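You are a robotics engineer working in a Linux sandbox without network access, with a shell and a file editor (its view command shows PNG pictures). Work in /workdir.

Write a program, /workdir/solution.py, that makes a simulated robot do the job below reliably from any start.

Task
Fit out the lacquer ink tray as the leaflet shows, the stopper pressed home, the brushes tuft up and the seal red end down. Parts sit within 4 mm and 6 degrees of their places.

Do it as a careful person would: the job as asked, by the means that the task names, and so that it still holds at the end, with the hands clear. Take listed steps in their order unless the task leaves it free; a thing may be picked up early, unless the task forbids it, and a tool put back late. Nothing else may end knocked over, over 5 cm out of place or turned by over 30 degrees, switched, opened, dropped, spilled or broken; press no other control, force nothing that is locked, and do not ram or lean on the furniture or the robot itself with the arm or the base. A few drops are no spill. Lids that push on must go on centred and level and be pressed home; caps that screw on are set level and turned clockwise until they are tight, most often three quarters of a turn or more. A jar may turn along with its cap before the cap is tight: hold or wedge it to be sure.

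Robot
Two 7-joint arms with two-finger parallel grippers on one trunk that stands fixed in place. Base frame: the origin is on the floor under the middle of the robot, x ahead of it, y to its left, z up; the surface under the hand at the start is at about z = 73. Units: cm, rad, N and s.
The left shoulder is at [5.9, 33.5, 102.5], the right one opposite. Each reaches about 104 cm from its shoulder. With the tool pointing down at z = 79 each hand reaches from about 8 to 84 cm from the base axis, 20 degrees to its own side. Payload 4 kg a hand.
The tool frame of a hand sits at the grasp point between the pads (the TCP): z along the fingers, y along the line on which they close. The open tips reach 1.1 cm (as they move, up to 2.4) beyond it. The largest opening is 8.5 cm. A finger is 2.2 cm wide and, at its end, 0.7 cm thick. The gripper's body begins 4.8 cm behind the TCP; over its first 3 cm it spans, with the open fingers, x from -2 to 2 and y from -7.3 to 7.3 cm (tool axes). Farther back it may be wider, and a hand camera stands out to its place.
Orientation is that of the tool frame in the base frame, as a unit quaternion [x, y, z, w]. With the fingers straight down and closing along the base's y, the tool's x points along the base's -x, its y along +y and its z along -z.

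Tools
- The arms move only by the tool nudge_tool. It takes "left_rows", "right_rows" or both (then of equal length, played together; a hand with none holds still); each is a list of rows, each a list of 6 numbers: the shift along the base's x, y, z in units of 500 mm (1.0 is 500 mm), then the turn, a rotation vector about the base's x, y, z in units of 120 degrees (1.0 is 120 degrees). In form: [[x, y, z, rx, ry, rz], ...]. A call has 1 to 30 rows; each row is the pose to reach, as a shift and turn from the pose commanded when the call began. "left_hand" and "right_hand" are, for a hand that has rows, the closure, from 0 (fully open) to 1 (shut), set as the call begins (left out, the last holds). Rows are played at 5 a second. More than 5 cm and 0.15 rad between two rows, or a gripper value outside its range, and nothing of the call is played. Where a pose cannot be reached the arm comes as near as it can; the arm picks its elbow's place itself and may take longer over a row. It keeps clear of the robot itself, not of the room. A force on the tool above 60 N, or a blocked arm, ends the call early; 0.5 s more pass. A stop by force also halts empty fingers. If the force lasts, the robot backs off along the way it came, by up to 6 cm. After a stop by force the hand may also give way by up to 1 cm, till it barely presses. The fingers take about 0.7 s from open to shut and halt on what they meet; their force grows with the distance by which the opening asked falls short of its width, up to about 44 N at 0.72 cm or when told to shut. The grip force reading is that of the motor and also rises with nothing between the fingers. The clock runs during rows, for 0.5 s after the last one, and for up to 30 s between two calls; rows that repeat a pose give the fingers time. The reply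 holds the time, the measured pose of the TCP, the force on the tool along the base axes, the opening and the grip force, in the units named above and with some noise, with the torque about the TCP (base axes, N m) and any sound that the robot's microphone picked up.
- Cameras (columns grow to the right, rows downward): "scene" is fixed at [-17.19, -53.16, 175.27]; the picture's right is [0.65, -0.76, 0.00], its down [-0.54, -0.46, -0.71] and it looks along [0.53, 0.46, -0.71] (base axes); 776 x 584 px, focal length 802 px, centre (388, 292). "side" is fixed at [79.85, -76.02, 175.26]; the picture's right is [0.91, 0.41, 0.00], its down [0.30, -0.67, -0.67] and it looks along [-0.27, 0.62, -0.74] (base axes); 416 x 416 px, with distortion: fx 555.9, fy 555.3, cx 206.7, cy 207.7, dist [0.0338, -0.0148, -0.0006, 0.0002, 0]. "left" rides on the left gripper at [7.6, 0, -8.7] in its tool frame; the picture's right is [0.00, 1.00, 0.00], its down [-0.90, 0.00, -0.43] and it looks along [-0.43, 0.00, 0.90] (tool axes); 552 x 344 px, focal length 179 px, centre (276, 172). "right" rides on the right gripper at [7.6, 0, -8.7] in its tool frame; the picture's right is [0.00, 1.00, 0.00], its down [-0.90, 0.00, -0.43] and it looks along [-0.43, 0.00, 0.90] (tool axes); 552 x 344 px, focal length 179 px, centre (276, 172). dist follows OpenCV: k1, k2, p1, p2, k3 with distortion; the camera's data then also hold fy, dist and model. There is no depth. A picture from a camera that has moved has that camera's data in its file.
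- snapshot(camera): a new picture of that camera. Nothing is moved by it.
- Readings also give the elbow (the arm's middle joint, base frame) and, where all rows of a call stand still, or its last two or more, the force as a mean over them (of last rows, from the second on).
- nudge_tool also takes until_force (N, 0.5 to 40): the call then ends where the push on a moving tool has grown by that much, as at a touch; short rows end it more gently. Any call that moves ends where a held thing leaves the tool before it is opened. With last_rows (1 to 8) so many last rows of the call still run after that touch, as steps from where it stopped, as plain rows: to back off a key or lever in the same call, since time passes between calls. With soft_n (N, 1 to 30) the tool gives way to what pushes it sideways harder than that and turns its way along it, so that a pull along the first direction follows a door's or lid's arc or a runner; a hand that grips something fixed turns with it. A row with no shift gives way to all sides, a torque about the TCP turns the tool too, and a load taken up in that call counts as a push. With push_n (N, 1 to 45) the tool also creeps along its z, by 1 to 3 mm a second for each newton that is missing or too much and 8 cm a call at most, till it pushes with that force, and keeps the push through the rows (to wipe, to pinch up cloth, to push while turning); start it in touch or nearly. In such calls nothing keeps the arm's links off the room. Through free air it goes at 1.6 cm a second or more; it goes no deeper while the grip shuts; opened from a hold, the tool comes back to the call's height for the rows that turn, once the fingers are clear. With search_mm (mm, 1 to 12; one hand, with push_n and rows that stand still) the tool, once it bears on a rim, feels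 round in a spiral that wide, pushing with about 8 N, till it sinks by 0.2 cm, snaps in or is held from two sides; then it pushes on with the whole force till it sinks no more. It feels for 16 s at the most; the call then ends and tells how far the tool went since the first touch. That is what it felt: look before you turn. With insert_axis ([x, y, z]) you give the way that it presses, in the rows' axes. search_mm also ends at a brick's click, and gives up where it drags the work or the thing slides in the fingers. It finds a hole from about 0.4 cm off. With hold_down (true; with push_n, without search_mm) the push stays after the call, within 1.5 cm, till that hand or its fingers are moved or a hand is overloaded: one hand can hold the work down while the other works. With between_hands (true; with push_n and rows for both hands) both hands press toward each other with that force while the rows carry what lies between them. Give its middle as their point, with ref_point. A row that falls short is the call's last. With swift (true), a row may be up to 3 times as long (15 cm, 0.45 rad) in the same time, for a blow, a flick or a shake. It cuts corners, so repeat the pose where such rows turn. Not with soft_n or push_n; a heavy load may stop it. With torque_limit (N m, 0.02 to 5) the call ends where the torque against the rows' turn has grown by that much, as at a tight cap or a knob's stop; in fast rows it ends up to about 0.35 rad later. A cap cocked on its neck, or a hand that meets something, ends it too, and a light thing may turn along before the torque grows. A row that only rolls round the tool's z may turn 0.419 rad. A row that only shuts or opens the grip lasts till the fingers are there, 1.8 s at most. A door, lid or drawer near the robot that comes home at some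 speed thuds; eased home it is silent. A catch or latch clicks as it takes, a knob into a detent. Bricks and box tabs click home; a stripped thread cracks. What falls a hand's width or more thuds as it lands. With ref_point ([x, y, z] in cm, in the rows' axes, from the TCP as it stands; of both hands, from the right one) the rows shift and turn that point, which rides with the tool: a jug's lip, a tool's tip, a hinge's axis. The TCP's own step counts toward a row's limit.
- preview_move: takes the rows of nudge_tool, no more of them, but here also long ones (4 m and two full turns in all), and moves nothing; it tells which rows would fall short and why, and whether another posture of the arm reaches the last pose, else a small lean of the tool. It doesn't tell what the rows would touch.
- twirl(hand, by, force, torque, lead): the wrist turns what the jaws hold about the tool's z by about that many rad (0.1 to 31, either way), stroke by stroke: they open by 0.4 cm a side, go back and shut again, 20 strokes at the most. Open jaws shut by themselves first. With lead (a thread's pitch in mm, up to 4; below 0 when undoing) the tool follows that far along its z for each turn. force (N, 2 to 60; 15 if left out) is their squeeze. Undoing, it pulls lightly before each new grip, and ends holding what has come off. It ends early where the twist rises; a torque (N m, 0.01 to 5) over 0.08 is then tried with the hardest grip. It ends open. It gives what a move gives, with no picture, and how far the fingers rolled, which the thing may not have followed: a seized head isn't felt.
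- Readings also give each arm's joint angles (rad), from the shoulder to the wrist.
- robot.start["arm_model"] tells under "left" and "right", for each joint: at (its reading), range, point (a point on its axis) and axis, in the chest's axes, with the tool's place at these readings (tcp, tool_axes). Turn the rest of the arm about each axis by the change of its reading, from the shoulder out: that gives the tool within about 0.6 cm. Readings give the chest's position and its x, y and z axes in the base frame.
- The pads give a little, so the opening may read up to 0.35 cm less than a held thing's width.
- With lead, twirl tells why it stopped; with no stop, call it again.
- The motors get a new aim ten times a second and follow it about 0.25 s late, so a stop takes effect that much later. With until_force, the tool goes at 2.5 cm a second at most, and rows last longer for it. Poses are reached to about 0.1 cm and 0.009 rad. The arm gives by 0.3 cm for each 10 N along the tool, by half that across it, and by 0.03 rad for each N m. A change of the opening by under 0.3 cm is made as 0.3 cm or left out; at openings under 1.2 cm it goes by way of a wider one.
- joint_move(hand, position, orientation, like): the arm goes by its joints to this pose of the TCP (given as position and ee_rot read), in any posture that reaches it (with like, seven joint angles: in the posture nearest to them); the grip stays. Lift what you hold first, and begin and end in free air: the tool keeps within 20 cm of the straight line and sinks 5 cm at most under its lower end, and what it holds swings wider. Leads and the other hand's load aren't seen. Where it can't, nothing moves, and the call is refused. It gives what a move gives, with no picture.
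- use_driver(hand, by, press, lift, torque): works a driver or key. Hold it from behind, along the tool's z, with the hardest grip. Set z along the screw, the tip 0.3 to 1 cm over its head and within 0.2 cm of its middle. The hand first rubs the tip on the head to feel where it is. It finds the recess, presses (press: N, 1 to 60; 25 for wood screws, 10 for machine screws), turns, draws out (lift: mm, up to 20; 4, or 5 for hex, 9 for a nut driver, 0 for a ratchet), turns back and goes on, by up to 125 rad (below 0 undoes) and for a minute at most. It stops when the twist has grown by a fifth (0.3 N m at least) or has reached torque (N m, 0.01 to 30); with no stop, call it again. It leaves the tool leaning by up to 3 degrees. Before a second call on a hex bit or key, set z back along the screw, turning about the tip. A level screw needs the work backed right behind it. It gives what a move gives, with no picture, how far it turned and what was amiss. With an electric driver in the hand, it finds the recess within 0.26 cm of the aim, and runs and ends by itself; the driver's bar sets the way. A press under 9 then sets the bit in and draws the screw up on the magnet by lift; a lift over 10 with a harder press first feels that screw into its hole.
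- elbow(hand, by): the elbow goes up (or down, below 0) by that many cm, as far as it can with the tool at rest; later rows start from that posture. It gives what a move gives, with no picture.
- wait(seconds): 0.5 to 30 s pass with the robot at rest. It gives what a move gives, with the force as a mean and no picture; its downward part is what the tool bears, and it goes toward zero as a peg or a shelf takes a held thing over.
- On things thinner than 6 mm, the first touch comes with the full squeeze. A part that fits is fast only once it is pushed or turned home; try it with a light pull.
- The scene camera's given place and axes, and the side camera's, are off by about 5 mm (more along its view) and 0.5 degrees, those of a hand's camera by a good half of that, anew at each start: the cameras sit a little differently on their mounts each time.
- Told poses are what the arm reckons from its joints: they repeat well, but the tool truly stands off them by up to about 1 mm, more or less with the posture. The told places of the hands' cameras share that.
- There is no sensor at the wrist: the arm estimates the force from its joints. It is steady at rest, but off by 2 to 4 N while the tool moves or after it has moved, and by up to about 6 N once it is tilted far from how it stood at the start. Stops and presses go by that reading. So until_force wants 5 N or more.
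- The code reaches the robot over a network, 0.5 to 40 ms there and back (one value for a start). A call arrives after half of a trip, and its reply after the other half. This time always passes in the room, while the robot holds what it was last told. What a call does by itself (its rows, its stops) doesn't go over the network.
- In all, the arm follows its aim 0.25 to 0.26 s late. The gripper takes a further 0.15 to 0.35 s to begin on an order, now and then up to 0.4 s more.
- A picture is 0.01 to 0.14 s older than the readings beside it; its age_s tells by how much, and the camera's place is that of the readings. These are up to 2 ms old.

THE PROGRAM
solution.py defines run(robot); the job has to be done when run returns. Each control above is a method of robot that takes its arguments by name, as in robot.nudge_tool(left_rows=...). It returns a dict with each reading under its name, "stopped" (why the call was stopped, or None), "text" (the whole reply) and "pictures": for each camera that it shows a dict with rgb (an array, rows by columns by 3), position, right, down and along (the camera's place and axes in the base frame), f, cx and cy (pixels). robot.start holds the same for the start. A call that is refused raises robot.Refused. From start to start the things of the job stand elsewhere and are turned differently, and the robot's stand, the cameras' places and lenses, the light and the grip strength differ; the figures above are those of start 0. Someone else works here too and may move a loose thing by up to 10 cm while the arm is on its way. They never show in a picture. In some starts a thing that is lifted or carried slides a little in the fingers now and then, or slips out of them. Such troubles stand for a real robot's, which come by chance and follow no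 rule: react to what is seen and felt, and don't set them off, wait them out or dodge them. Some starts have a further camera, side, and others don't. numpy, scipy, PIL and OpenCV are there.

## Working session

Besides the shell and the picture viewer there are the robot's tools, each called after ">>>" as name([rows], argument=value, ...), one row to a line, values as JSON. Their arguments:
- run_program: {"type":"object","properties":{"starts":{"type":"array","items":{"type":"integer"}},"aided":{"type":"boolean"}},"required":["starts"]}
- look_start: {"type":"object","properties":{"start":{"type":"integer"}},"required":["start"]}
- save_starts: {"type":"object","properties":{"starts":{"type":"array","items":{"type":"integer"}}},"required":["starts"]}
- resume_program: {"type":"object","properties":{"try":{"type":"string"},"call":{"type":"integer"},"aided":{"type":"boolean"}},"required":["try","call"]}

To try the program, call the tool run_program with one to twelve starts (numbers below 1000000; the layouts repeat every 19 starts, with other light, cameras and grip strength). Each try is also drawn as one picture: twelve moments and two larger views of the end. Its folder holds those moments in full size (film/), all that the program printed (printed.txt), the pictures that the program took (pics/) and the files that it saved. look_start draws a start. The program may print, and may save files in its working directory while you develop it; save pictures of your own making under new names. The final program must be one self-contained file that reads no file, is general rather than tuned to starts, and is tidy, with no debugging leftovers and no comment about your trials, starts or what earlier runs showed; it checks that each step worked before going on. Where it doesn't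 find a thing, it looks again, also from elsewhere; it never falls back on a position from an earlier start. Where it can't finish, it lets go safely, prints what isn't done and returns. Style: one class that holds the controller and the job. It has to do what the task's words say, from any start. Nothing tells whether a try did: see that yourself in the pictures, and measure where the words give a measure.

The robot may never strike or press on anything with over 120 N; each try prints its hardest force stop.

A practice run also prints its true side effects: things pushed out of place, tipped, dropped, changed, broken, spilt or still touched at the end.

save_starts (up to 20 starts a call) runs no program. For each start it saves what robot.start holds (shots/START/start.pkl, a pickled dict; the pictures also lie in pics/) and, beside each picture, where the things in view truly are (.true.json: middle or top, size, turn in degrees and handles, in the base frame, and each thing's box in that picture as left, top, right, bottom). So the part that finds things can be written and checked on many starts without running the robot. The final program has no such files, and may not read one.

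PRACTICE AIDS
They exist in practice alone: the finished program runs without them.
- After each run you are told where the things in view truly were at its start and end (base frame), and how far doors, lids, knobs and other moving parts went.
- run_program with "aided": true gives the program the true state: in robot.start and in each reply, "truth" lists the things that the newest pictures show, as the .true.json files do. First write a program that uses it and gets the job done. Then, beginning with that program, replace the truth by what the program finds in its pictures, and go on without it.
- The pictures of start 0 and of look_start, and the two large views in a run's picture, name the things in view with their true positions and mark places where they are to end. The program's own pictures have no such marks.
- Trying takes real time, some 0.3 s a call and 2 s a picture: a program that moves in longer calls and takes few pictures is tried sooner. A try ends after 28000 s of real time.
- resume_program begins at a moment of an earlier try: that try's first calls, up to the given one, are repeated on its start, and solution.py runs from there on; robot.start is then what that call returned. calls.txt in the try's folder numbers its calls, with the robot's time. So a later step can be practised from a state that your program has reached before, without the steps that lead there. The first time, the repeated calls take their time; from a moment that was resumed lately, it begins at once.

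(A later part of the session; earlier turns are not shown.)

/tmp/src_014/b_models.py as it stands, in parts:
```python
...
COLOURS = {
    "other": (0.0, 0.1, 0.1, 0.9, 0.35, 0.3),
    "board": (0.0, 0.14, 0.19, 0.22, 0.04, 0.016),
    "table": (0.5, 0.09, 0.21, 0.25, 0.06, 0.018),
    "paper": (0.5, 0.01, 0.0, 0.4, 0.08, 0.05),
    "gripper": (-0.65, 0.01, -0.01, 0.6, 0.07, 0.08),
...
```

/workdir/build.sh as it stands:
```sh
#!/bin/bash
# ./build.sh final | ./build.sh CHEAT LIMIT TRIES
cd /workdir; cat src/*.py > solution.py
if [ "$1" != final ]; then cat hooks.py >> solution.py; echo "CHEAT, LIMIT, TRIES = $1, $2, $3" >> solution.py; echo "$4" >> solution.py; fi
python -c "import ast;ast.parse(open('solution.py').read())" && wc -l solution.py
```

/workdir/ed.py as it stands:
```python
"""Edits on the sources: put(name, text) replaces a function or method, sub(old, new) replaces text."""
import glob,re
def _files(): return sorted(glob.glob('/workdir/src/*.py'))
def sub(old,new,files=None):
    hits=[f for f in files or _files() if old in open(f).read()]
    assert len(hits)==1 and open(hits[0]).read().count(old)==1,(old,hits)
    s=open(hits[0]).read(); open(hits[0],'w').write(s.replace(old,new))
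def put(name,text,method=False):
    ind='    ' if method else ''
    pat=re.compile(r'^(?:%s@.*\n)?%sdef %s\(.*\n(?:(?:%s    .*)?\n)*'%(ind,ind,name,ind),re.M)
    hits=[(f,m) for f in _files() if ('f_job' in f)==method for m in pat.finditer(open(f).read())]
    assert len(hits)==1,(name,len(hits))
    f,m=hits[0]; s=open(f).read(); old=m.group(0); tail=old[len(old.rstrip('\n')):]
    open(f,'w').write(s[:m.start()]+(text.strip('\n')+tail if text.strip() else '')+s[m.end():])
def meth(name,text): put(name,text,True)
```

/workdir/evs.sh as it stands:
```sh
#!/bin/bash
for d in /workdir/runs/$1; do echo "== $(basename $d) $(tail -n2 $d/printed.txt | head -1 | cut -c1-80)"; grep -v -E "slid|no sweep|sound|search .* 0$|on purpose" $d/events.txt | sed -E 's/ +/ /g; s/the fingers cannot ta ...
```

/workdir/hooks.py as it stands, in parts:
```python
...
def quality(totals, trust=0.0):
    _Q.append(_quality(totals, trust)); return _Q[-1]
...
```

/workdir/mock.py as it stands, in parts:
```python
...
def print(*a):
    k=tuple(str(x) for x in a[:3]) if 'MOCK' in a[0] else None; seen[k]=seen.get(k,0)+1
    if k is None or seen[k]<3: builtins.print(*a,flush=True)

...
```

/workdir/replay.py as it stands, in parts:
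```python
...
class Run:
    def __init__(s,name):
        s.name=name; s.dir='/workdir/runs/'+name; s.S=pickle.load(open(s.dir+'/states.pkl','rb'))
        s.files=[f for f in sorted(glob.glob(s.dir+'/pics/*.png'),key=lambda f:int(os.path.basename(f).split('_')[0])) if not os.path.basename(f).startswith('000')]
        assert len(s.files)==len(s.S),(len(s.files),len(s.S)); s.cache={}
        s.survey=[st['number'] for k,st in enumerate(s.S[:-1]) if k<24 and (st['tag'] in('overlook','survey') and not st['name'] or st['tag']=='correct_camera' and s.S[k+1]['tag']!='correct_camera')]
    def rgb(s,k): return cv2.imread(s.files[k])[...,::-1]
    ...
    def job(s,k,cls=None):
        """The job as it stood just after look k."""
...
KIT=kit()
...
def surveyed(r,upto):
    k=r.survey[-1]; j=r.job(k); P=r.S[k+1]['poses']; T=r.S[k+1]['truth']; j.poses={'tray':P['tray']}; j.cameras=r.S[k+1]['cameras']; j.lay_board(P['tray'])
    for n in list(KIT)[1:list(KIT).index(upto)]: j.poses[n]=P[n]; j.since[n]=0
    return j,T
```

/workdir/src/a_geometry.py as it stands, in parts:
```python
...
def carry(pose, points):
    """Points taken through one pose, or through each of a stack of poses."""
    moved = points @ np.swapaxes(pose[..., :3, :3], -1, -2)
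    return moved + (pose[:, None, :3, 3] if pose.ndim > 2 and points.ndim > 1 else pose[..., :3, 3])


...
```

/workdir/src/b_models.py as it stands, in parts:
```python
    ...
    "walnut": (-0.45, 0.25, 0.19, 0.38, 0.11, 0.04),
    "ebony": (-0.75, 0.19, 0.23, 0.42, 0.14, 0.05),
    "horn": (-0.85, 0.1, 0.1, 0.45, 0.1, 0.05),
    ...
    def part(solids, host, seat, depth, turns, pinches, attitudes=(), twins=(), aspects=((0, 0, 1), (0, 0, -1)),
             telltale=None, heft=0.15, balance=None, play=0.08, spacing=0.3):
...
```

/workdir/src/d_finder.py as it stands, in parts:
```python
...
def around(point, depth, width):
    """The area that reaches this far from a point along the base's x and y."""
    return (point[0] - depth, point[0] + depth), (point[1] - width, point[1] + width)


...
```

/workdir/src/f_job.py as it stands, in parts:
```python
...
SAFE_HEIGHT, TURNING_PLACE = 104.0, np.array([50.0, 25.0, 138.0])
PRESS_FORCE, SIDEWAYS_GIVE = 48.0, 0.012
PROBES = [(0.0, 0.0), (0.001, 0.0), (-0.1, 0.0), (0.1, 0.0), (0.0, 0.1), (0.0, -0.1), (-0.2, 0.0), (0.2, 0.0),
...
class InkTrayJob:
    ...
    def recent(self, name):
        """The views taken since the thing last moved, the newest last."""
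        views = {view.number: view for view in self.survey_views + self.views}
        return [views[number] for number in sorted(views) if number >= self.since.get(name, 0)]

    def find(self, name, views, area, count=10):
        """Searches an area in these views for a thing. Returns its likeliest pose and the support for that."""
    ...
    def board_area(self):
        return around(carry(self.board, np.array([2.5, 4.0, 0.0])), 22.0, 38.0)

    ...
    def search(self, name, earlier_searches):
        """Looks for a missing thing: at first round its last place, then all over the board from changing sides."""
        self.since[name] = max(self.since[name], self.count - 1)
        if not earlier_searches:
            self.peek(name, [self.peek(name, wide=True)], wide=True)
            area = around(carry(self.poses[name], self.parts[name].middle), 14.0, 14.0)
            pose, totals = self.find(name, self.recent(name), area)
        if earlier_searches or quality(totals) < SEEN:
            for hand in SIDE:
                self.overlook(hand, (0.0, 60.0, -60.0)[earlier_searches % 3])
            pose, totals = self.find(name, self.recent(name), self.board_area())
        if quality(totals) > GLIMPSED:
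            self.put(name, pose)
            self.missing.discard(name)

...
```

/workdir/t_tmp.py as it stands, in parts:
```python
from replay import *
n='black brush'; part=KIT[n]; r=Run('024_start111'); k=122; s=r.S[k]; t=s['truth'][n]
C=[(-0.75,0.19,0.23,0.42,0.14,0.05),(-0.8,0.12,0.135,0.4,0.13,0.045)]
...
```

View /workdir/v/a.png

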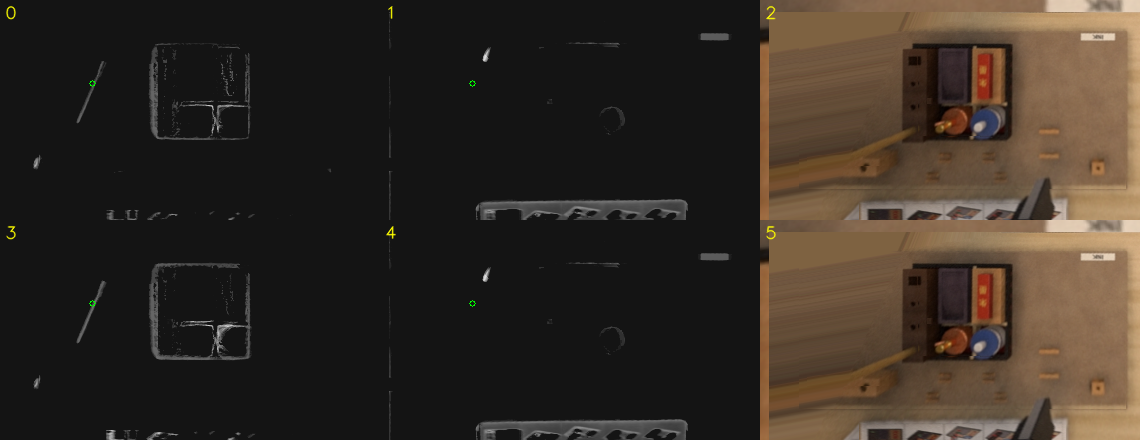

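```bash
cd /workdir && cat > t_ebony.py <<'EOF'
from replay import *
n='black brush'; part=KIT[n]
C=[(-0.75,0.19,0.23,0.42,0.14,0.05),(-0.8,0.15,0.17,0.42,0.14,0.05),(-0.8,0.12,0.135,0.4,0.13,0.045)]
def fresh(V):
    for v in V: v.features=None
def each(*pats):
    for p in pats:
        for d in sorted(glob.glob('/workdir/runs/'+p)): yield os.path.basename(d)
if sys.argv[1]=='survey':
  R=[]
  for name in list(each('01[689]*','02[0124]*'))[::2]:
    try: r=Run(name); j,T=surveyed(r,n); T[n]
    except Exception as e: continue
    row=[]
    for c in C:
        COLOURS['ebony']=c; fresh(j.survey_views); p,t=j.find(n,j.survey_views,j.board_area())
        row+=[np.linalg.norm(carry(p,part.middle)-T[n]['centre']),quality(t)]
    R.append(row)
    if max(row[::2])>.5: print(r.name,np.round(row,2),flush=True)
  print(len(R)); print(np.percentile(R,[0,10,50,90,100],axis=0))
else:
 for name in each('02[24]*'):
  r=Run(name)
  for k,s in enumerate(r.S[:-1]):
    M=s.get('more',{}).get('missing',set())
    if s['name']!=n or n not in M or 'tray' in M or s['truth'][n]['centre'][2]<70: continue
    wide=s['tag']=='peek' and r.S[k-1]['tag']=='peek' and n in r.S[k-1]['more']['missing'] and r.S[k-1]['name']==n
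    over=all(r.S[k-i]['tag']=='overlook' for i in range(8))and r.S[k-8]['tag']!='overlook'
    if not(wide or over): continue
    out=[]
    for c in C:
        COLOURS['ebony']=c; j=r.job(k); j.missing=set(M); fresh(j.recent(n))
        area=around(carry(j.poses[n],KIT[n].middle),14,14) if wide else j.board_area()
        p,T=j.find(n,j.recent(n),area,28); out.append((np.linalg.norm(carry(p,KIT[n].middle)-s['truth'][n]['centre']),quality(T)))
    print(r.name,k,'wide' if wide else 'over',s['truth'][n]['centre'],np.round(out,2).ravel(),flush=True)
EOF
(./py t_ebony.py survey > o1.txt 2>&1 & ./py t_ebony.py search > o2.txt 2>&1; wait); cat o1.txt o2.txt
```

```text
19
[[0.02 0.48 0.03 0.47 0.02 0.47]
 [0.04 0.5  0.04 0.49 0.03 0.47]
 [0.06 0.53 0.07 0.53 0.08 0.51]
 [0.11 0.57 0.1  0.58 0.14 0.57]
 [0.13 0.61 0.16 0.62 0.22 0.6 ]]
022_start106 115 wide [45.7, -18.4, 76.4] [1.41 0.5  1.41 0.5  0.65 0.52]
022_start107 238 wide [63.3, -28.8, 74.4] [0.15 0.48 0.07 0.51 0.08 0.51]
022_start108 112 wide [59.6, -26.4, 74.4] [0.04 0.64 0.04 0.63 0.04 0.63]
022_start109 229 wide [48.2, -4.5, 84.1] [4.1  0.51 0.07 0.46 2.73 0.46]
024_start110 112 wide [77.6, -7.9, 73.5] [21.99  0.37 21.94  0.36  0.08  0.37]
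024_start110 121 over [77.6, -7.9, 73.5] [0.26 0.23 0.22 0.35 0.11 0.45]
024_start110 135 wide [77.6, -7.9, 73.5] [28.22  0.35 28.15  0.47 29.45  0.34]
024_start110 143 over [77.6, -7.9, 73.5] [0.12 0.29 0.11 0.45 0.12 0.51]
024_start111 114 wide [49.8, -20.0, 74.4] [13.17  0.21 13.28  0.42 12.43  0.19]
024_start111 122 over [49.8, -20.0, 74.4] [0.02 0.69 0.02 0.69 0.02 0.7 ]
024_start112 106 wide [48.0, -19.5, 84.1] [0.25 0.5  0.12 0.51 0.22 0.51]
024_start113 121 wide [58.2, -4.5, 84.1] [0.32 0.51 0.59 0.51 0.24 0.51]
024_start113 130 wide [49.3, 1.6, 77.7] [4.53 0.31 0.1  0.36 0.09 0.37]
024_start113 139 over [49.3, 1.6, 77.7] [11.93  0.28  0.11  0.37  0.09  0.41]
024_start113 148 over [49.3, 1.6, 77.7] [ 8.97  0.2  17.    0.3   0.05  0.38]
024_start113 150 wide [49.3, 1.6, 77.7] [5.39 0.33 2.83 0.44 1.35 0.45]
024_start113 158 over [49.3, 1.6, 77.7] [9.18 0.4  0.95 0.38 1.01 0.43]
024_start115 139 wide [60.1, -21.0, 83.0] [0.2  0.58 0.2  0.55 0.16 0.54]
```

```bash
cd /workdir && cat > e1.py <<'EOF'
from ed import *
sub('"ebony": (-0.75, 0.19, 0.23, 0.42, 0.14, 0.05)','"ebony": (-0.8, 0.12, 0.135, 0.4, 0.13, 0.045)')
sub('''            pose, totals = self.find(name, self.recent(name), area)
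''','''            pose, totals = self.find(name, self.recent(name), area, SEARCH_TRIALS)
''')
sub('''            pose, totals = self.find(name, self.recent(name), self.board_area())
''','''            pose, totals = self.find(name, self.recent(name), self.board_area(), SEARCH_TRIALS)
''')
sub('PRESS_FORCE, SIDEWAYS_GIVE = 48.0, 0.012','PRESS_FORCE, SIDEWAYS_GIVE, SEARCH_TRIALS = 48.0, 0.012, 28')
EOF
./py e1.py; awk 'length>120' src/*.py; ./build.sh False 2500 8
```

```text
2204 solution.py
```

>>> run_program(starts=[116,117,118,119,120,121,122,123,124,125], aided=true)

```text
start 116: the program ran to its end; ended at 744 s after 414 calls; force stops 0; side effects: none; picture: runs/025_start116/film.png
truly, at the start (base frame, cm): short divider middle [60.0, 2.0, 74.6], turned -90.0 degrees; long divider middle [57.9, 5.9, 74.6], turned -92.0 degrees; purple inkstone middle [45.9, 16.9, 75.1], turned -73.0 degrees; ink stick rest middle [41.3, 31.7, 75.1], turned 22.0 degrees; vermilion ink stick middle [61.0, 22.1, 75.0], turned 163.0 degrees; copper water dropper middle [51.5, 30.4, 75.6], turned -176.0 degrees; seal paste pot middle [46.7, -19.6, 75.1], turned -6.0 degrees; blue porcelain lid middle [40.7, -29.1, 75.2], turned -32.0 degrees; walnut brush stand middle [45.0, -13.0, 75.7], turned -90.0 degrees; bamboo writing brush middle [60.0, -15.0, 83.8], turned -90.0 degrees; black writing brush middle [60.0, -21.0, 83.0], turned -90.0 degrees; red writing brush middle [60.0, -27.0, 82.1], turned -90.0 degrees; green stone seal middle [65.6, -11.7, 77.0], turned -179.0 degrees; brass stopper middle [62.7, 32.6, 74.6], turned 105.0 degrees; lacquer ink tray middle [46.0, 2.0, 74.9], turned -90.0 degrees; ink kit board middle [50.0, 2.0,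 75.0], turned -90.0 degrees
truly, at the end (base frame, cm): short divider middle [48.5, 4.4, 75.2], turned -90.0 degrees; long divider middle [46.1, 4.4, 75.2], turned 0.0 degrees; purple inkstone middle [42.8, 1.3, 75.7], turned -90.0 degrees; ink stick rest middle [42.8, 7.6, 75.7], turned -90.0 degrees; vermilion ink stick middle [42.9, 7.6, 77.1], turned -90.0 degrees; copper water dropper middle [51.7, 1.2, 76.2], turned -89.0 degrees; seal paste pot middle [51.8, 7.6, 75.7], turned -22.0 degrees; blue porcelain lid middle [51.8, 7.6, 77.7], turned -17.0 degrees; walnut brush stand middle [45.8, -4.6, 76.3], turned -90.0 degrees; bamboo writing brush middle [52.1, -4.6, 84.9], turned 75.0 degrees; black writing brush middle [47.9, -4.7, 84.1], turned -44.0 degrees; red writing brush middle [43.7, -4.6, 83.2], turned 75.0 degrees; green stone seal middle [39.5, -4.6, 78.5], turned 180.0 degrees; brass stopper middle [51.7, 1.3, 78.4], turned -109.0 degrees; striped cloth middle [51.5, 51.3, 75.7], its own corners [[61.4, 56.1, 74.8], [64.6, 51.6, 74.4], [42.5, 39.5, 73.0], [41.9, 56.4, 73.0]], 29% lying open
The ink tray is fitted out.
7 events, t 743.8 cpu 171

start 117: the program ran to its end; ended at 857 s after 456 calls; force stops 0; side effects: none; picture: runs/025_start117/film.png
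truly, at the start (base frame, cm): short divider middle [58.2, -6.6, 74.6], turned -81.0 degrees; long divider middle [64.0, -13.0, 74.6], turned -90.0 degrees; purple inkstone middle [42.5, 3.5, 75.1], turned -90.0 degrees; ink stick rest middle [45.4, 12.4, 75.1], turned -74.0 degrees; vermilion ink stick middle [55.0, 16.1, 74.6], turned -11.0 degrees; copper water dropper middle [67.6, 13.9, 75.3], turned 46.0 degrees; seal paste pot middle [67.1, -41.9, 74.9], turned 147.0 degrees; blue porcelain lid middle [37.0, -47.0, 74.9], turned -8.0 degrees; walnut brush stand middle [46.8, -40.9, 75.7], turned -178.0 degrees; bamboo writing brush middle [60.0, -30.0, 83.8], turned -90.0 degrees; black writing brush middle [60.0, -36.0, 83.0], turned -90.0 degrees; red writing brush middle [60.0, -42.0, 82.1], turned -90.0 degrees; green stone seal middle [55.7, -25.6, 77.0], turned -89.0 degrees; brass stopper middle [54.5, 8.2, 74.6], turned 50.0 degrees; lacquer ink tray middle [46.0, -13.0, 74.9], turned -90.0 degrees; ink kit board middle [50.0, -13.0, 75.0], turned -90.0 degrees
truly, at the end (base frame, cm): short divider middle [48.5, -10.6, 75.2], turned -90.0 degrees; long divider middle [46.0, -10.6, 75.2], turned 0.0 degrees; purple inkstone middle [42.9, -14.0, 75.7], turned -90.0 degrees; ink stick rest middle [42.7, -7.5, 75.7], turned -90.0 degrees; vermilion ink stick middle [42.8, -7.6, 77.1], turned -90.0 degrees; copper water dropper middle [51.8, -14.1, 76.2], turned -89.0 degrees; seal paste pot middle [51.7, -7.5, 75.7], turned 175.0 degrees; blue porcelain lid middle [51.7, -7.5, 77.7], turned 81.0 degrees; walnut brush stand middle [46.1, -19.7, 76.3], turned -90.0 degrees; bamboo writing brush middle [52.4, -19.6, 84.9], turned -90.0 degrees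; black writing brush middle [48.2, -19.6, 84.1], turned -30.0 degrees; red writing brush middle [44.0, -19.7, 83.2], turned 106.0 degrees; green stone seal middle [39.9, -19.7, 78.5], turned -90.0 degrees; brass stopper middle [51.8, -14.0, 78.4], turned 98.0 degrees; striped cloth middle [51.5, 36.3, 75.7], its own corners [[61.4, 41.1, 74.8], [64.6, 36.6, 74.4], [42.5, 24.5, 73.0], [41.9, 41.4, 73.0]], 29% lying open; ink kit board middle [50.0, -13.0, 75.0], turned -90.0 degrees
The ink tray is fitted out.
16 events, t 857.2 cpu 185

start 118: the program ran to its end; ended at 761 s after 425 calls; force stops 0; side effects: none; picture: runs/025_start118/film.png
truly, at the start (base frame, cm): short divider middle [55.0, -8.0, 74.6], turned -90.0 degrees; long divider middle [60.3, -15.7, 74.6], turned 93.0 degrees; purple inkstone middle [37.5, 8.5, 75.1], turned -90.0 degrees; ink stick rest middle [35.0, 19.6, 75.1], turned -32.0 degrees; vermilion ink stick middle [54.0, 12.1, 74.9], turned -71.0 degrees; copper water dropper middle [50.4, 21.7, 75.6], turned -13.0 degrees; seal paste pot middle [47.6, -39.7, 75.1], turned 82.0 degrees; blue porcelain lid middle [37.9, -40.5, 75.2], turned -95.0 degrees; walnut brush stand middle [40.0, -23.0, 75.7], turned -90.0 degrees; bamboo writing brush middle [55.0, -25.0, 83.8], turned -90.0 degrees; black writing brush middle [55.0, -31.0, 83.0], turned -90.0 degrees; red writing brush middle [55.0, -37.0, 82.1], turned -90.0 degrees; green stone seal middle [32.6, -29.0, 77.0], turned -131.0 degrees; brass stopper middle [50.1, 4.4, 74.6], turned 145.0 degrees; ink tray leaflet middle [73.0, -7.7, 86.3], turned -91.0 degrees; ink kit board middle [45.0, -8.0, 75.0], turned -90.0 degrees
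truly, at the end (base frame, cm): short divider middle [43.5, -5.7, 75.2], turned -90.0 degrees; long divider middle [41.0, -5.6, 75.2], turned 0.0 degrees; purple inkstone middle [37.9, -8.8, 75.7], turned -90.0 degrees; ink stick rest middle [37.8, -2.4, 75.7], turned -90.0 degrees; vermilion ink stick middle [37.8, -2.3, 77.1], turned -90.0 degrees; copper water dropper middle [46.6, -9.1, 76.2], turned -87.0 degrees; seal paste pot middle [46.8, -2.5, 75.7], turned 127.0 degrees; blue porcelain lid middle [46.7, -2.5, 77.7], turned -66.0 degrees; walnut brush stand middle [41.1, -14.4, 76.3], turned -90.0 degrees; bamboo writing brush middle [47.4, -14.4, 84.9], turned -75.0 degrees; black writing brush middle [43.1, -14.4, 84.1], turned -15.0 degrees; red writing brush middle [39.0, -14.4, 83.2], turned 45.0 degrees; green stone seal middle [34.8, -14.4, 78.5], turned 0.0 degrees; brass stopper middle [46.6, -9.0, 78.4], turned -67.0 degrees; striped cloth middle [46.5, 41.3, 75.7], its own corners [[56.4, 46.1, 74.8], [59.6, 41.6, 74.4], [37.5, 29.5, 73.0], [36.9, 46.4, 73.0]], 29% lying open; cloth box middle [40.0, 76.5, 75.5], turned -90.0 degrees
The ink tray is fitted out.
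11 events, t 760.8 cpu 173

start 119: the program ran to its end; ended at 1153 s after 538 calls; force stops 0; side effects: none; picture: runs/025_start119/film.png
truly, at the start (base frame, cm): short divider middle [77.4, 25.6, 74.4], turned -1.0 degrees; long divider middle [74.0, 2.0, 74.6], turned -90.0 degrees; purple inkstone middle [55.9, 19.9, 75.1], turned -75.0 degrees; ink stick rest middle [47.3, 31.5, 75.1], turned -137.0 degrees; vermilion ink stick middle [57.6, 32.6, 74.6], turned 160.0 degrees; copper water dropper middle [65.8, 29.4, 75.6], turned 71.0 degrees; seal paste pot middle [58.8, -31.6, 75.0], turned 147.0 degrees; blue porcelain lid middle [61.2, -18.0, 75.2], turned -138.0 degrees; walnut brush stand middle [56.5, -10.7, 75.7], turned -90.0 degrees; bamboo writing brush middle [70.0, -15.0, 83.8], turned -90.0 degrees; black writing brush middle [70.0, -21.0, 83.0], turned -90.0 degrees; red writing brush middle [70.0, -27.0, 82.1], turned -90.0 degrees; green stone seal middle [73.8, -29.5, 77.0], turned 112.0 degrees; brass stopper middle [69.7, 1.9, 74.6], turned -47.0 degrees; lacquer ink tray middle [56.0, 2.0, 74.9], turned -90.0 degrees; ink kit board middle [60.0, 2.0, 75.0], turned -90.0 degrees
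truly, at the end (base frame, cm): short divider middle [58.6, 4.4, 75.2], turned -90.0 degrees; long divider middle [56.1, 4.4, 75.2], turned 0.0 degrees; purple inkstone middle [52.9, 1.1, 75.7], turned -90.0 degrees; ink stick rest middle [52.8, 7.6, 75.7], turned 90.0 degrees; vermilion ink stick middle [52.9, 7.6, 77.1], turned -90.0 degrees; copper water dropper middle [61.7, 1.2, 76.2], turned -90.0 degrees; seal paste pot middle [61.7, 7.6, 75.7], turned -176.0 degrees; blue porcelain lid middle [61.8, 7.6, 77.7], turned -123.0 degrees; walnut brush stand middle [56.1, -4.5, 76.3], turned -89.0 degrees; bamboo writing brush middle [62.4, -4.4, 84.9], turned -89.0 degrees; black writing brush middle [58.2, -4.5, 84.1], turned -59.0 degrees; red writing brush middle [54.0, -4.6, 83.2], turned 136.0 degrees; green stone seal middle [49.7, -4.6, 78.5], turned 90.0 degrees; brass stopper middle [62.9, -8.0, 75.1], turned -95.0 degrees; striped cloth middle [61.5, 51.3, 75.7], its own corners [[71.4, 56.1, 74.8], [74.6, 51.6, 74.4], [52.5, 39.5, 73.0], [51.9, 56.4, 73.0]], 29% lying open
Not done: stopper
34 events, t 1153.3 cpu 394

start 120: the program ran to its end; ended at 737 s after 408 calls; force stops 0; side effects: none; picture: runs/025_start120/film.png
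truly, at the start (base frame, cm): short divider middle [65.0, 2.0, 74.6], turned -90.0 degrees; long divider middle [69.0, 2.0, 74.6], turned -90.0 degrees; purple inkstone middle [47.5, 18.5, 75.1], turned -90.0 degrees; ink stick rest middle [45.6, 32.7, 75.1], turned 23.0 degrees; vermilion ink stick middle [60.5, 15.3, 75.0], turned -69.0 degrees; copper water dropper middle [58.3, 33.6, 75.6], turned -124.0 degrees; seal paste pot middle [40.6, -24.7, 75.1], turned 81.0 degrees; blue porcelain lid middle [51.5, -28.8, 75.2], turned -99.0 degrees; walnut brush stand middle [52.0, -12.1, 75.7], turned -100.0 degrees; bamboo writing brush middle [65.0, -15.0, 83.8], turned -90.0 degrees; black writing brush middle [65.0, -21.0, 83.0], turned -90.0 degrees; red writing brush middle [65.0, -27.0, 82.1], turned -90.0 degrees; green stone seal middle [71.6, -32.2, 76.1], turned 136.0 degrees; brass stopper middle [62.5, 22.8, 74.6], turned -34.0 degrees; lacquer ink tray middle [51.0, 2.0, 74.9], turned -90.0 degrees; ink kit board middle [55.0, 2.0, 75.0], turned -90.0 degrees
truly, at the end (base frame, cm): short divider middle [53.5, 4.4, 75.2], turned -90.0 degrees; long divider middle [51.0, 4.4, 75.2], turned 0.0 degrees; purple inkstone middle [47.8, 1.3, 75.7], turned -90.0 degrees; ink stick rest middle [47.8, 7.6, 75.7], turned -90.0 degrees; vermilion ink stick middle [47.8, 7.5, 77.1], turned -90.0 degrees; copper water dropper middle [56.8, 1.0, 76.2], turned -89.0 degrees; seal paste pot middle [56.7, 7.7, 75.7], turned 126.0 degrees; blue porcelain lid middle [56.6, 7.7, 77.7], turned -69.0 degrees; walnut brush stand middle [50.9, -4.4, 76.3], turned -90.0 degrees; bamboo writing brush middle [57.2, -4.4, 84.9], turned -74.0 degrees; black writing brush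 middle [52.9, -4.4, 84.1], turned -75.0 degrees; red writing brush middle [48.7, -4.4, 83.2], turned 91.0 degrees; green stone seal middle [44.5, -4.4, 78.5], turned 180.0 degrees; brass stopper middle [56.8, 1.2, 78.4], turned -110.0 degrees; striped cloth middle [56.5, 51.3, 75.7], its own corners [[66.4, 56.1, 74.8], [69.6, 51.6, 74.4], [47.5, 39.5, 73.0], [46.9, 56.4, 73.0]], 29% lying open
The ink tray is fitted out.
6 events, t 737.2 cpu 171

start 121: the program did not end by itself; ended at 391 s after 195 calls; force stops 0; side effects: none; picture: runs/025_start121/film.png
truly, at the start (base frame, cm): short divider middle [66.5, -29.4, 74.6], turned -4.0 degrees; long divider middle [79.0, -8.0, 74.6], turned -90.0 degrees; purple inkstone middle [52.8, 9.5, 75.1], turned -75.0 degrees; ink stick rest middle [51.0, 21.5, 75.1], turned 39.0 degrees; vermilion ink stick middle [73.7, 8.2, 75.2], turned -23.0 degrees; copper water dropper middle [65.1, 6.3, 75.6], turned 156.0 degrees; seal paste pot middle [68.1, -39.9, 75.1], turned 107.0 degrees; blue porcelain lid middle [50.6, -40.2, 75.2], turned 140.0 degrees; walnut brush stand middle [60.0, -23.0, 75.7], turned -90.0 degrees; bamboo writing brush middle [75.0, -25.0, 83.8], turned -90.0 degrees; black writing brush middle [75.0, -31.0, 83.0], turned -90.0 degrees; red writing brush middle [75.0, -37.0, 82.1], turned -90.0 degrees; green stone seal middle [56.7, -34.1, 77.0], turned 12.0 degrees; brass stopper middle [62.8, 15.8, 74.6], turned -62.0 degrees; striped cloth middle [66.5, 41.3, 75.7], its own corners [[76.4, 46.1, 74.8], [79.6, 41.6, 74.4], [57.5, 29.5, 73.0], [56.9, 46.4, 73.0]], 29% lying open; cloth box middle [60.0, 76.5, 75.5], turned -90.0 degrees
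truly, at the end (base frame, cm): short divider middle [63.5, -5.7, 75.2], turned -90.0 degrees; long divider middle [61.1, -5.6, 75.2], turned 0.0 degrees; purple inkstone middle [57.9, -8.8, 75.7], turned -90.0 degrees; ink stick rest middle [57.7, -2.4, 75.7], turned 90.0 degrees; vermilion ink stick middle [73.7, 8.2, 75.2], turned -23.0 degrees; copper water dropper middle [66.9, -8.8, 76.2], turned -90.0 degrees; seal paste pot middle [66.7, -2.4, 75.7], turned 92.0 degrees; blue porcelain lid middle [50.6, -40.2, 75.2], turned 140.0 degrees; walnut brush stand middle [60.0, -23.0, 75.7], turned -90.0 degrees; bamboo writing brush middle [75.0, -25.0, 83.8], turned -90.0 degrees; black writing brush middle [75.0, -31.0, 83.0], turned -90.0 degrees; red writing brush middle [75.0, -37.0, 82.1], turned -90.0 degrees; green stone seal middle [56.7, -34.1, 77.0], turned 12.0 degrees; brass stopper middle [62.8, 15.8, 74.6], turned -62.0 degrees; ink kit board middle [65.0, -8.0, 75.0], turned -90.0 degrees; lacquer ink tray middle [61.0, -8.0, 74.9], turned -90.0 degrees

start 122: the program ran to its end; ended at 1158 s after 602 calls; force stops 0; side effects: none; picture: runs/025_start122/film.png
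truly, at the start (base frame, cm): short divider middle [75.0, -8.0, 74.6], turned -90.0 degrees; long divider middle [79.0, -8.0, 74.6], turned -90.0 degrees; purple inkstone middle [57.5, 8.5, 75.1], turned -90.0 degrees; ink stick rest middle [53.8, 20.2, 75.1], turned -68.0 degrees; vermilion ink stick middle [76.7, 13.2, 75.0], turned 121.0 degrees; copper water dropper middle [71.5, 22.0, 75.6], turned 77.0 degrees; seal paste pot middle [66.4, -41.3, 75.1], turned 78.0 degrees; blue porcelain lid middle [54.8, -29.8, 75.2], turned -156.0 degrees; walnut brush stand middle [60.0, -23.0, 75.7], turned -90.0 degrees; bamboo writing brush middle [75.0, -25.0, 83.8], turned -90.0 degrees; black writing brush middle [75.0, -31.0, 83.0], turned -90.0 degrees; red writing brush middle [75.0, -37.0, 82.1], turned -90.0 degrees; green stone seal middle [51.3, -39.4, 77.0], turned -55.0 degrees; brass stopper middle [72.8, 5.6, 74.6], turned 58.0 degrees; lacquer ink tray middle [61.0, -8.0, 74.9], turned -90.0 degrees; ink kit board middle [65.0, -8.0, 75.0], turned -90.0 degrees
truly, at the end (base frame, cm): short divider middle [63.6, -5.7, 75.2], turned -90.0 degrees; long divider middle [61.1, -5.6, 75.2], turned 0.0 degrees; purple inkstone middle [58.0, -8.8, 75.7], turned -90.0 degrees; ink stick rest middle [57.9, -2.4, 75.7], turned -90.0 degrees; vermilion ink stick middle [57.9, -2.4, 77.1], turned -90.0 degrees; copper water dropper middle [66.8, -8.8, 76.2], turned -91.0 degrees; seal paste pot middle [66.8, -2.4, 75.7], turned 124.0 degrees; blue porcelain lid middle [66.8, -2.3, 77.7], turned -135.0 degrees; walnut brush stand middle [60.9, -14.4, 76.3], turned -90.0 degrees; bamboo writing brush middle [67.2, -14.3, 84.9], turned -75.0 degrees; black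 writing brush middle [63.0, -14.4, 84.1], turned -75.0 degrees; red writing brush middle [58.9, -14.4, 83.2], turned -60.0 degrees; green stone seal middle [54.6, -14.4, 78.5], turned -90.0 degrees; brass stopper middle [66.8, -8.7, 78.4], turned 15.0 degrees; striped cloth middle [66.5, 41.3, 75.7], its own corners [[76.4, 46.1, 74.8], [79.6, 41.6, 74.4], [57.5, 29.5, 73.0], [56.9, 46.4, 73.0]], 29% lying open; cloth box middle [60.0, 76.5, 75.5], turned -90.0 degrees
The ink tray is fitted out.
41 events, t 1158.2 cpu 237

start 123: the program did not end by itself; ended at 198 s after 102 calls; force stops 0; side effects: none; picture: runs/025_start123/film.png
truly, at the start (base frame, cm): short divider middle [65.0, -3.0, 74.6], turned -90.0 degrees; long divider middle [69.0, -3.0, 74.6], turned -90.0 degrees; purple inkstone middle [40.0, 13.2, 75.1], turned -174.0 degrees; ink stick rest middle [41.4, 26.9, 75.1], turned -169.0 degrees; vermilion ink stick middle [52.7, 13.3, 74.6], turned 23.0 degrees; copper water dropper middle [58.0, 26.0, 75.6], turned -173.0 degrees; seal paste pot middle [70.7, -35.3, 75.1], turned 42.0 degrees; blue porcelain lid middle [55.3, -33.9, 75.2], turned 26.0 degrees; walnut brush stand middle [47.0, -21.1, 75.7], turned 64.0 degrees; bamboo writing brush middle [65.0, -20.0, 83.8], turned -90.0 degrees; black writing brush middle [65.0, -26.0, 83.0], turned -90.0 degrees; red writing brush middle [65.0, -32.0, 82.1], turned -90.0 degrees; green stone seal middle [48.9, -33.5, 77.0], turned -9.0 degrees; brass stopper middle [50.0, 23.6, 74.6], turned -26.0 degrees; ink kit board middle [55.0, -3.0, 75.0], turned -90.0 degrees; lacquer ink tray middle [51.0, -3.0, 74.9], turned -90.0 degrees
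truly, at the end (base frame, cm): short divider middle [53.5, -0.7, 75.2], turned -90.0 degrees; long divider middle [51.1, -0.6, 75.2], turned 0.0 degrees; purple inkstone middle [47.8, -3.9, 75.7], turned -90.0 degrees; ink stick rest middle [47.8, 2.5, 75.7], turned 90.0 degrees; vermilion ink stick middle [52.7, 13.3, 74.6], turned 23.0 degrees; copper water dropper middle [58.0, 26.0, 75.6], turned -173.0 degrees; seal paste pot middle [70.7, -35.3, 75.1], turned 41.0 degrees; blue porcelain lid middle [55.3, -33.9, 75.2], turned 26.0 degrees; walnut brush stand middle [47.0, -21.1, 75.7], turned 64.0 degrees; bamboo writing brush middle [65.0, -20.0, 83.8], turned -90.0 degrees; black writing brush middle [65.0, -26.0, 83.0], turned -90.0 degrees; red writing brush middle [65.0, -32.0, 82.1], turned -90.0 degrees; green stone seal middle [48.9, -33.5, 77.0], turned -9.0 degrees; brass stopper middle [50.0, 23.6, 74.6], turned -26.0 degrees; striped cloth middle [56.5, 46.3, 75.7], its own corners [[66.4, 51.1, 74.8], [69.6, 46.6, 74.4], [47.5, 34.5, 73.0], [46.9, 51.4, 73.0]], 29% lying open

start 124: the program ran to its end; ended at 809 s after 425 calls; force stops 0; side effects: none; picture: runs/025_start124/film.png
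truly, at the start (base frame, cm): short divider middle [58.2, 6.5, 74.6], turned 91.0 degrees; long divider middle [64.0, 2.0, 74.6], turned -90.0 degrees; purple inkstone middle [38.1, 16.3, 75.1], turned -85.0 degrees; ink stick rest middle [43.0, 32.8, 75.1], turned 26.0 degrees; vermilion ink stick middle [52.6, 28.2, 74.6], turned -40.0 degrees; copper water dropper middle [33.3, 30.2, 75.5], turned 6.0 degrees; seal paste pot middle [35.2, -28.6, 75.1], turned -178.0 degrees; blue porcelain lid middle [50.8, -32.5, 74.8], turned 87.0 degrees; walnut brush stand middle [45.0, -13.0, 75.7], turned -90.0 degrees; bamboo writing brush middle [60.0, -15.0, 83.8], turned -90.0 degrees; black writing brush middle [60.0, -21.0, 83.0], turned -90.0 degrees; red writing brush middle [60.0, -27.0, 82.1], turned -90.0 degrees; green stone seal middle [57.6, -23.9, 77.0], turned 4.0 degrees; brass stopper middle [30.3, 23.4, 73.7], turned -122.0 degrees; lacquer ink tray middle [46.0, 2.0, 74.9], turned -90.0 degrees; ink kit board middle [50.0, 2.0, 75.0], turned -90.0 degrees
truly, at the end (base frame, cm): short divider middle [48.6, 4.4, 75.2], turned 90.0 degrees; long divider middle [46.0, 4.4, 75.2], turned 0.0 degrees; purple inkstone middle [42.9, 1.2, 75.7], turned -89.0 degrees; ink stick rest middle [42.9, 7.6, 75.7], turned -90.0 degrees; vermilion ink stick middle [42.9, 7.6, 77.1], turned -90.0 degrees; copper water dropper middle [51.8, 1.1, 76.2], turned -90.0 degrees; seal paste pot middle [51.9, 7.6, 75.7], turned -118.0 degrees; blue porcelain lid middle [51.9, 7.7, 77.7], turned 123.0 degrees; walnut brush stand middle [46.0, -4.5, 76.3], turned -90.0 degrees; bamboo writing brush middle [52.4, -4.5, 84.9], turned -75.0 degrees; black writing brush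 middle [48.1, -4.5, 84.1], turned -45.0 degrees; red writing brush middle [43.9, -4.5, 83.2], turned 90.0 degrees; green stone seal middle [39.7, -4.5, 78.5], turned 179.0 degrees; brass stopper middle [51.8, 1.2, 78.4], turned 54.0 degrees; striped cloth middle [51.5, 51.3, 75.7], its own corners [[61.4, 56.1, 74.8], [64.6, 51.6, 74.5], [42.5, 39.5, 73.0], [41.9, 56.4, 73.0]], 29% lying open
The ink tray is fitted out.
10 events, t 809.4 cpu 180

start 125: the program ran to its end; ended at 754 s after 409 calls; force stops 0; side effects: none; picture: runs/025_start125/film.png
truly, at the start (base frame, cm): short divider middle [55.0, -3.0, 74.6], turned -90.0 degrees; long divider middle [59.0, -3.0, 74.6], turned -90.0 degrees; purple inkstone middle [37.5, 13.5, 75.1], turned -90.0 degrees; ink stick rest middle [38.9, 25.9, 75.1], turned -48.0 degrees; vermilion ink stick middle [51.5, 18.2, 74.6], turned 93.0 degrees; copper water dropper middle [57.9, 28.6, 75.6], turned 98.0 degrees; seal paste pot middle [36.0, -24.7, 75.1], turned 83.0 degrees; blue porcelain lid middle [45.4, -28.0, 75.2], turned 136.0 degrees; walnut brush stand middle [40.0, -18.0, 75.7], turned -90.0 degrees; bamboo writing brush middle [55.0, -20.0, 83.8], turned -90.0 degrees; black writing brush middle [55.0, -26.0, 83.0], turned -90.0 degrees; red writing brush middle [55.0, -32.0, 82.1], turned -90.0 degrees; green stone seal middle [29.1, -32.8, 77.0], turned 79.0 degrees; brass stopper middle [60.5, 13.7, 74.6], turned 5.0 degrees; lacquer ink tray middle [41.0, -3.0, 74.9], turned -90.0 degrees; ink kit board middle [45.0, -3.0, 75.0], turned -90.0 degrees
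truly, at the end (base frame, cm): short divider middle [43.5, -0.6, 75.2], turned -90.0 degrees; long divider middle [41.0, -0.6, 75.2], turned 0.0 degrees; purple inkstone middle [37.9, -3.9, 75.7], turned -90.0 degrees; ink stick rest middle [37.8, 2.5, 75.7], turned -90.0 degrees; vermilion ink stick middle [37.8, 2.6, 77.1], turned -90.0 degrees; copper water dropper middle [46.7, -3.9, 76.2], turned -90.0 degrees; seal paste pot middle [46.8, 2.6, 75.7], turned 158.0 degrees; blue porcelain lid middle [46.8, 2.6, 77.7], turned 151.0 degrees; walnut brush stand middle [41.0, -9.4, 76.3], turned -90.0 degrees; bamboo writing brush middle [47.2, -9.4, 84.9], turned -90.0 degrees; black writing brush middle [43.1, -9.4, 84.1], turned -15.0 degrees; red writing brush middle [38.8, -9.5, 83.2], turned 75.0 degrees; green stone seal middle [34.6, -9.4, 78.5], turned -180.0 degrees; brass stopper middle [46.7, -3.8, 78.4], turned -159.0 degrees; striped cloth middle [46.5, 46.3, 75.7], its own corners [[56.4, 51.1, 74.8], [59.6, 46.6, 74.4], [37.5, 34.5, 73.0], [36.9, 51.4, 73.0]], 29% lying open; cloth box middle [40.0, 81.5, 75.5], turned -90.0 degrees
The ink tray is fitted out.
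7 events, t 753.9 cpu 163
```

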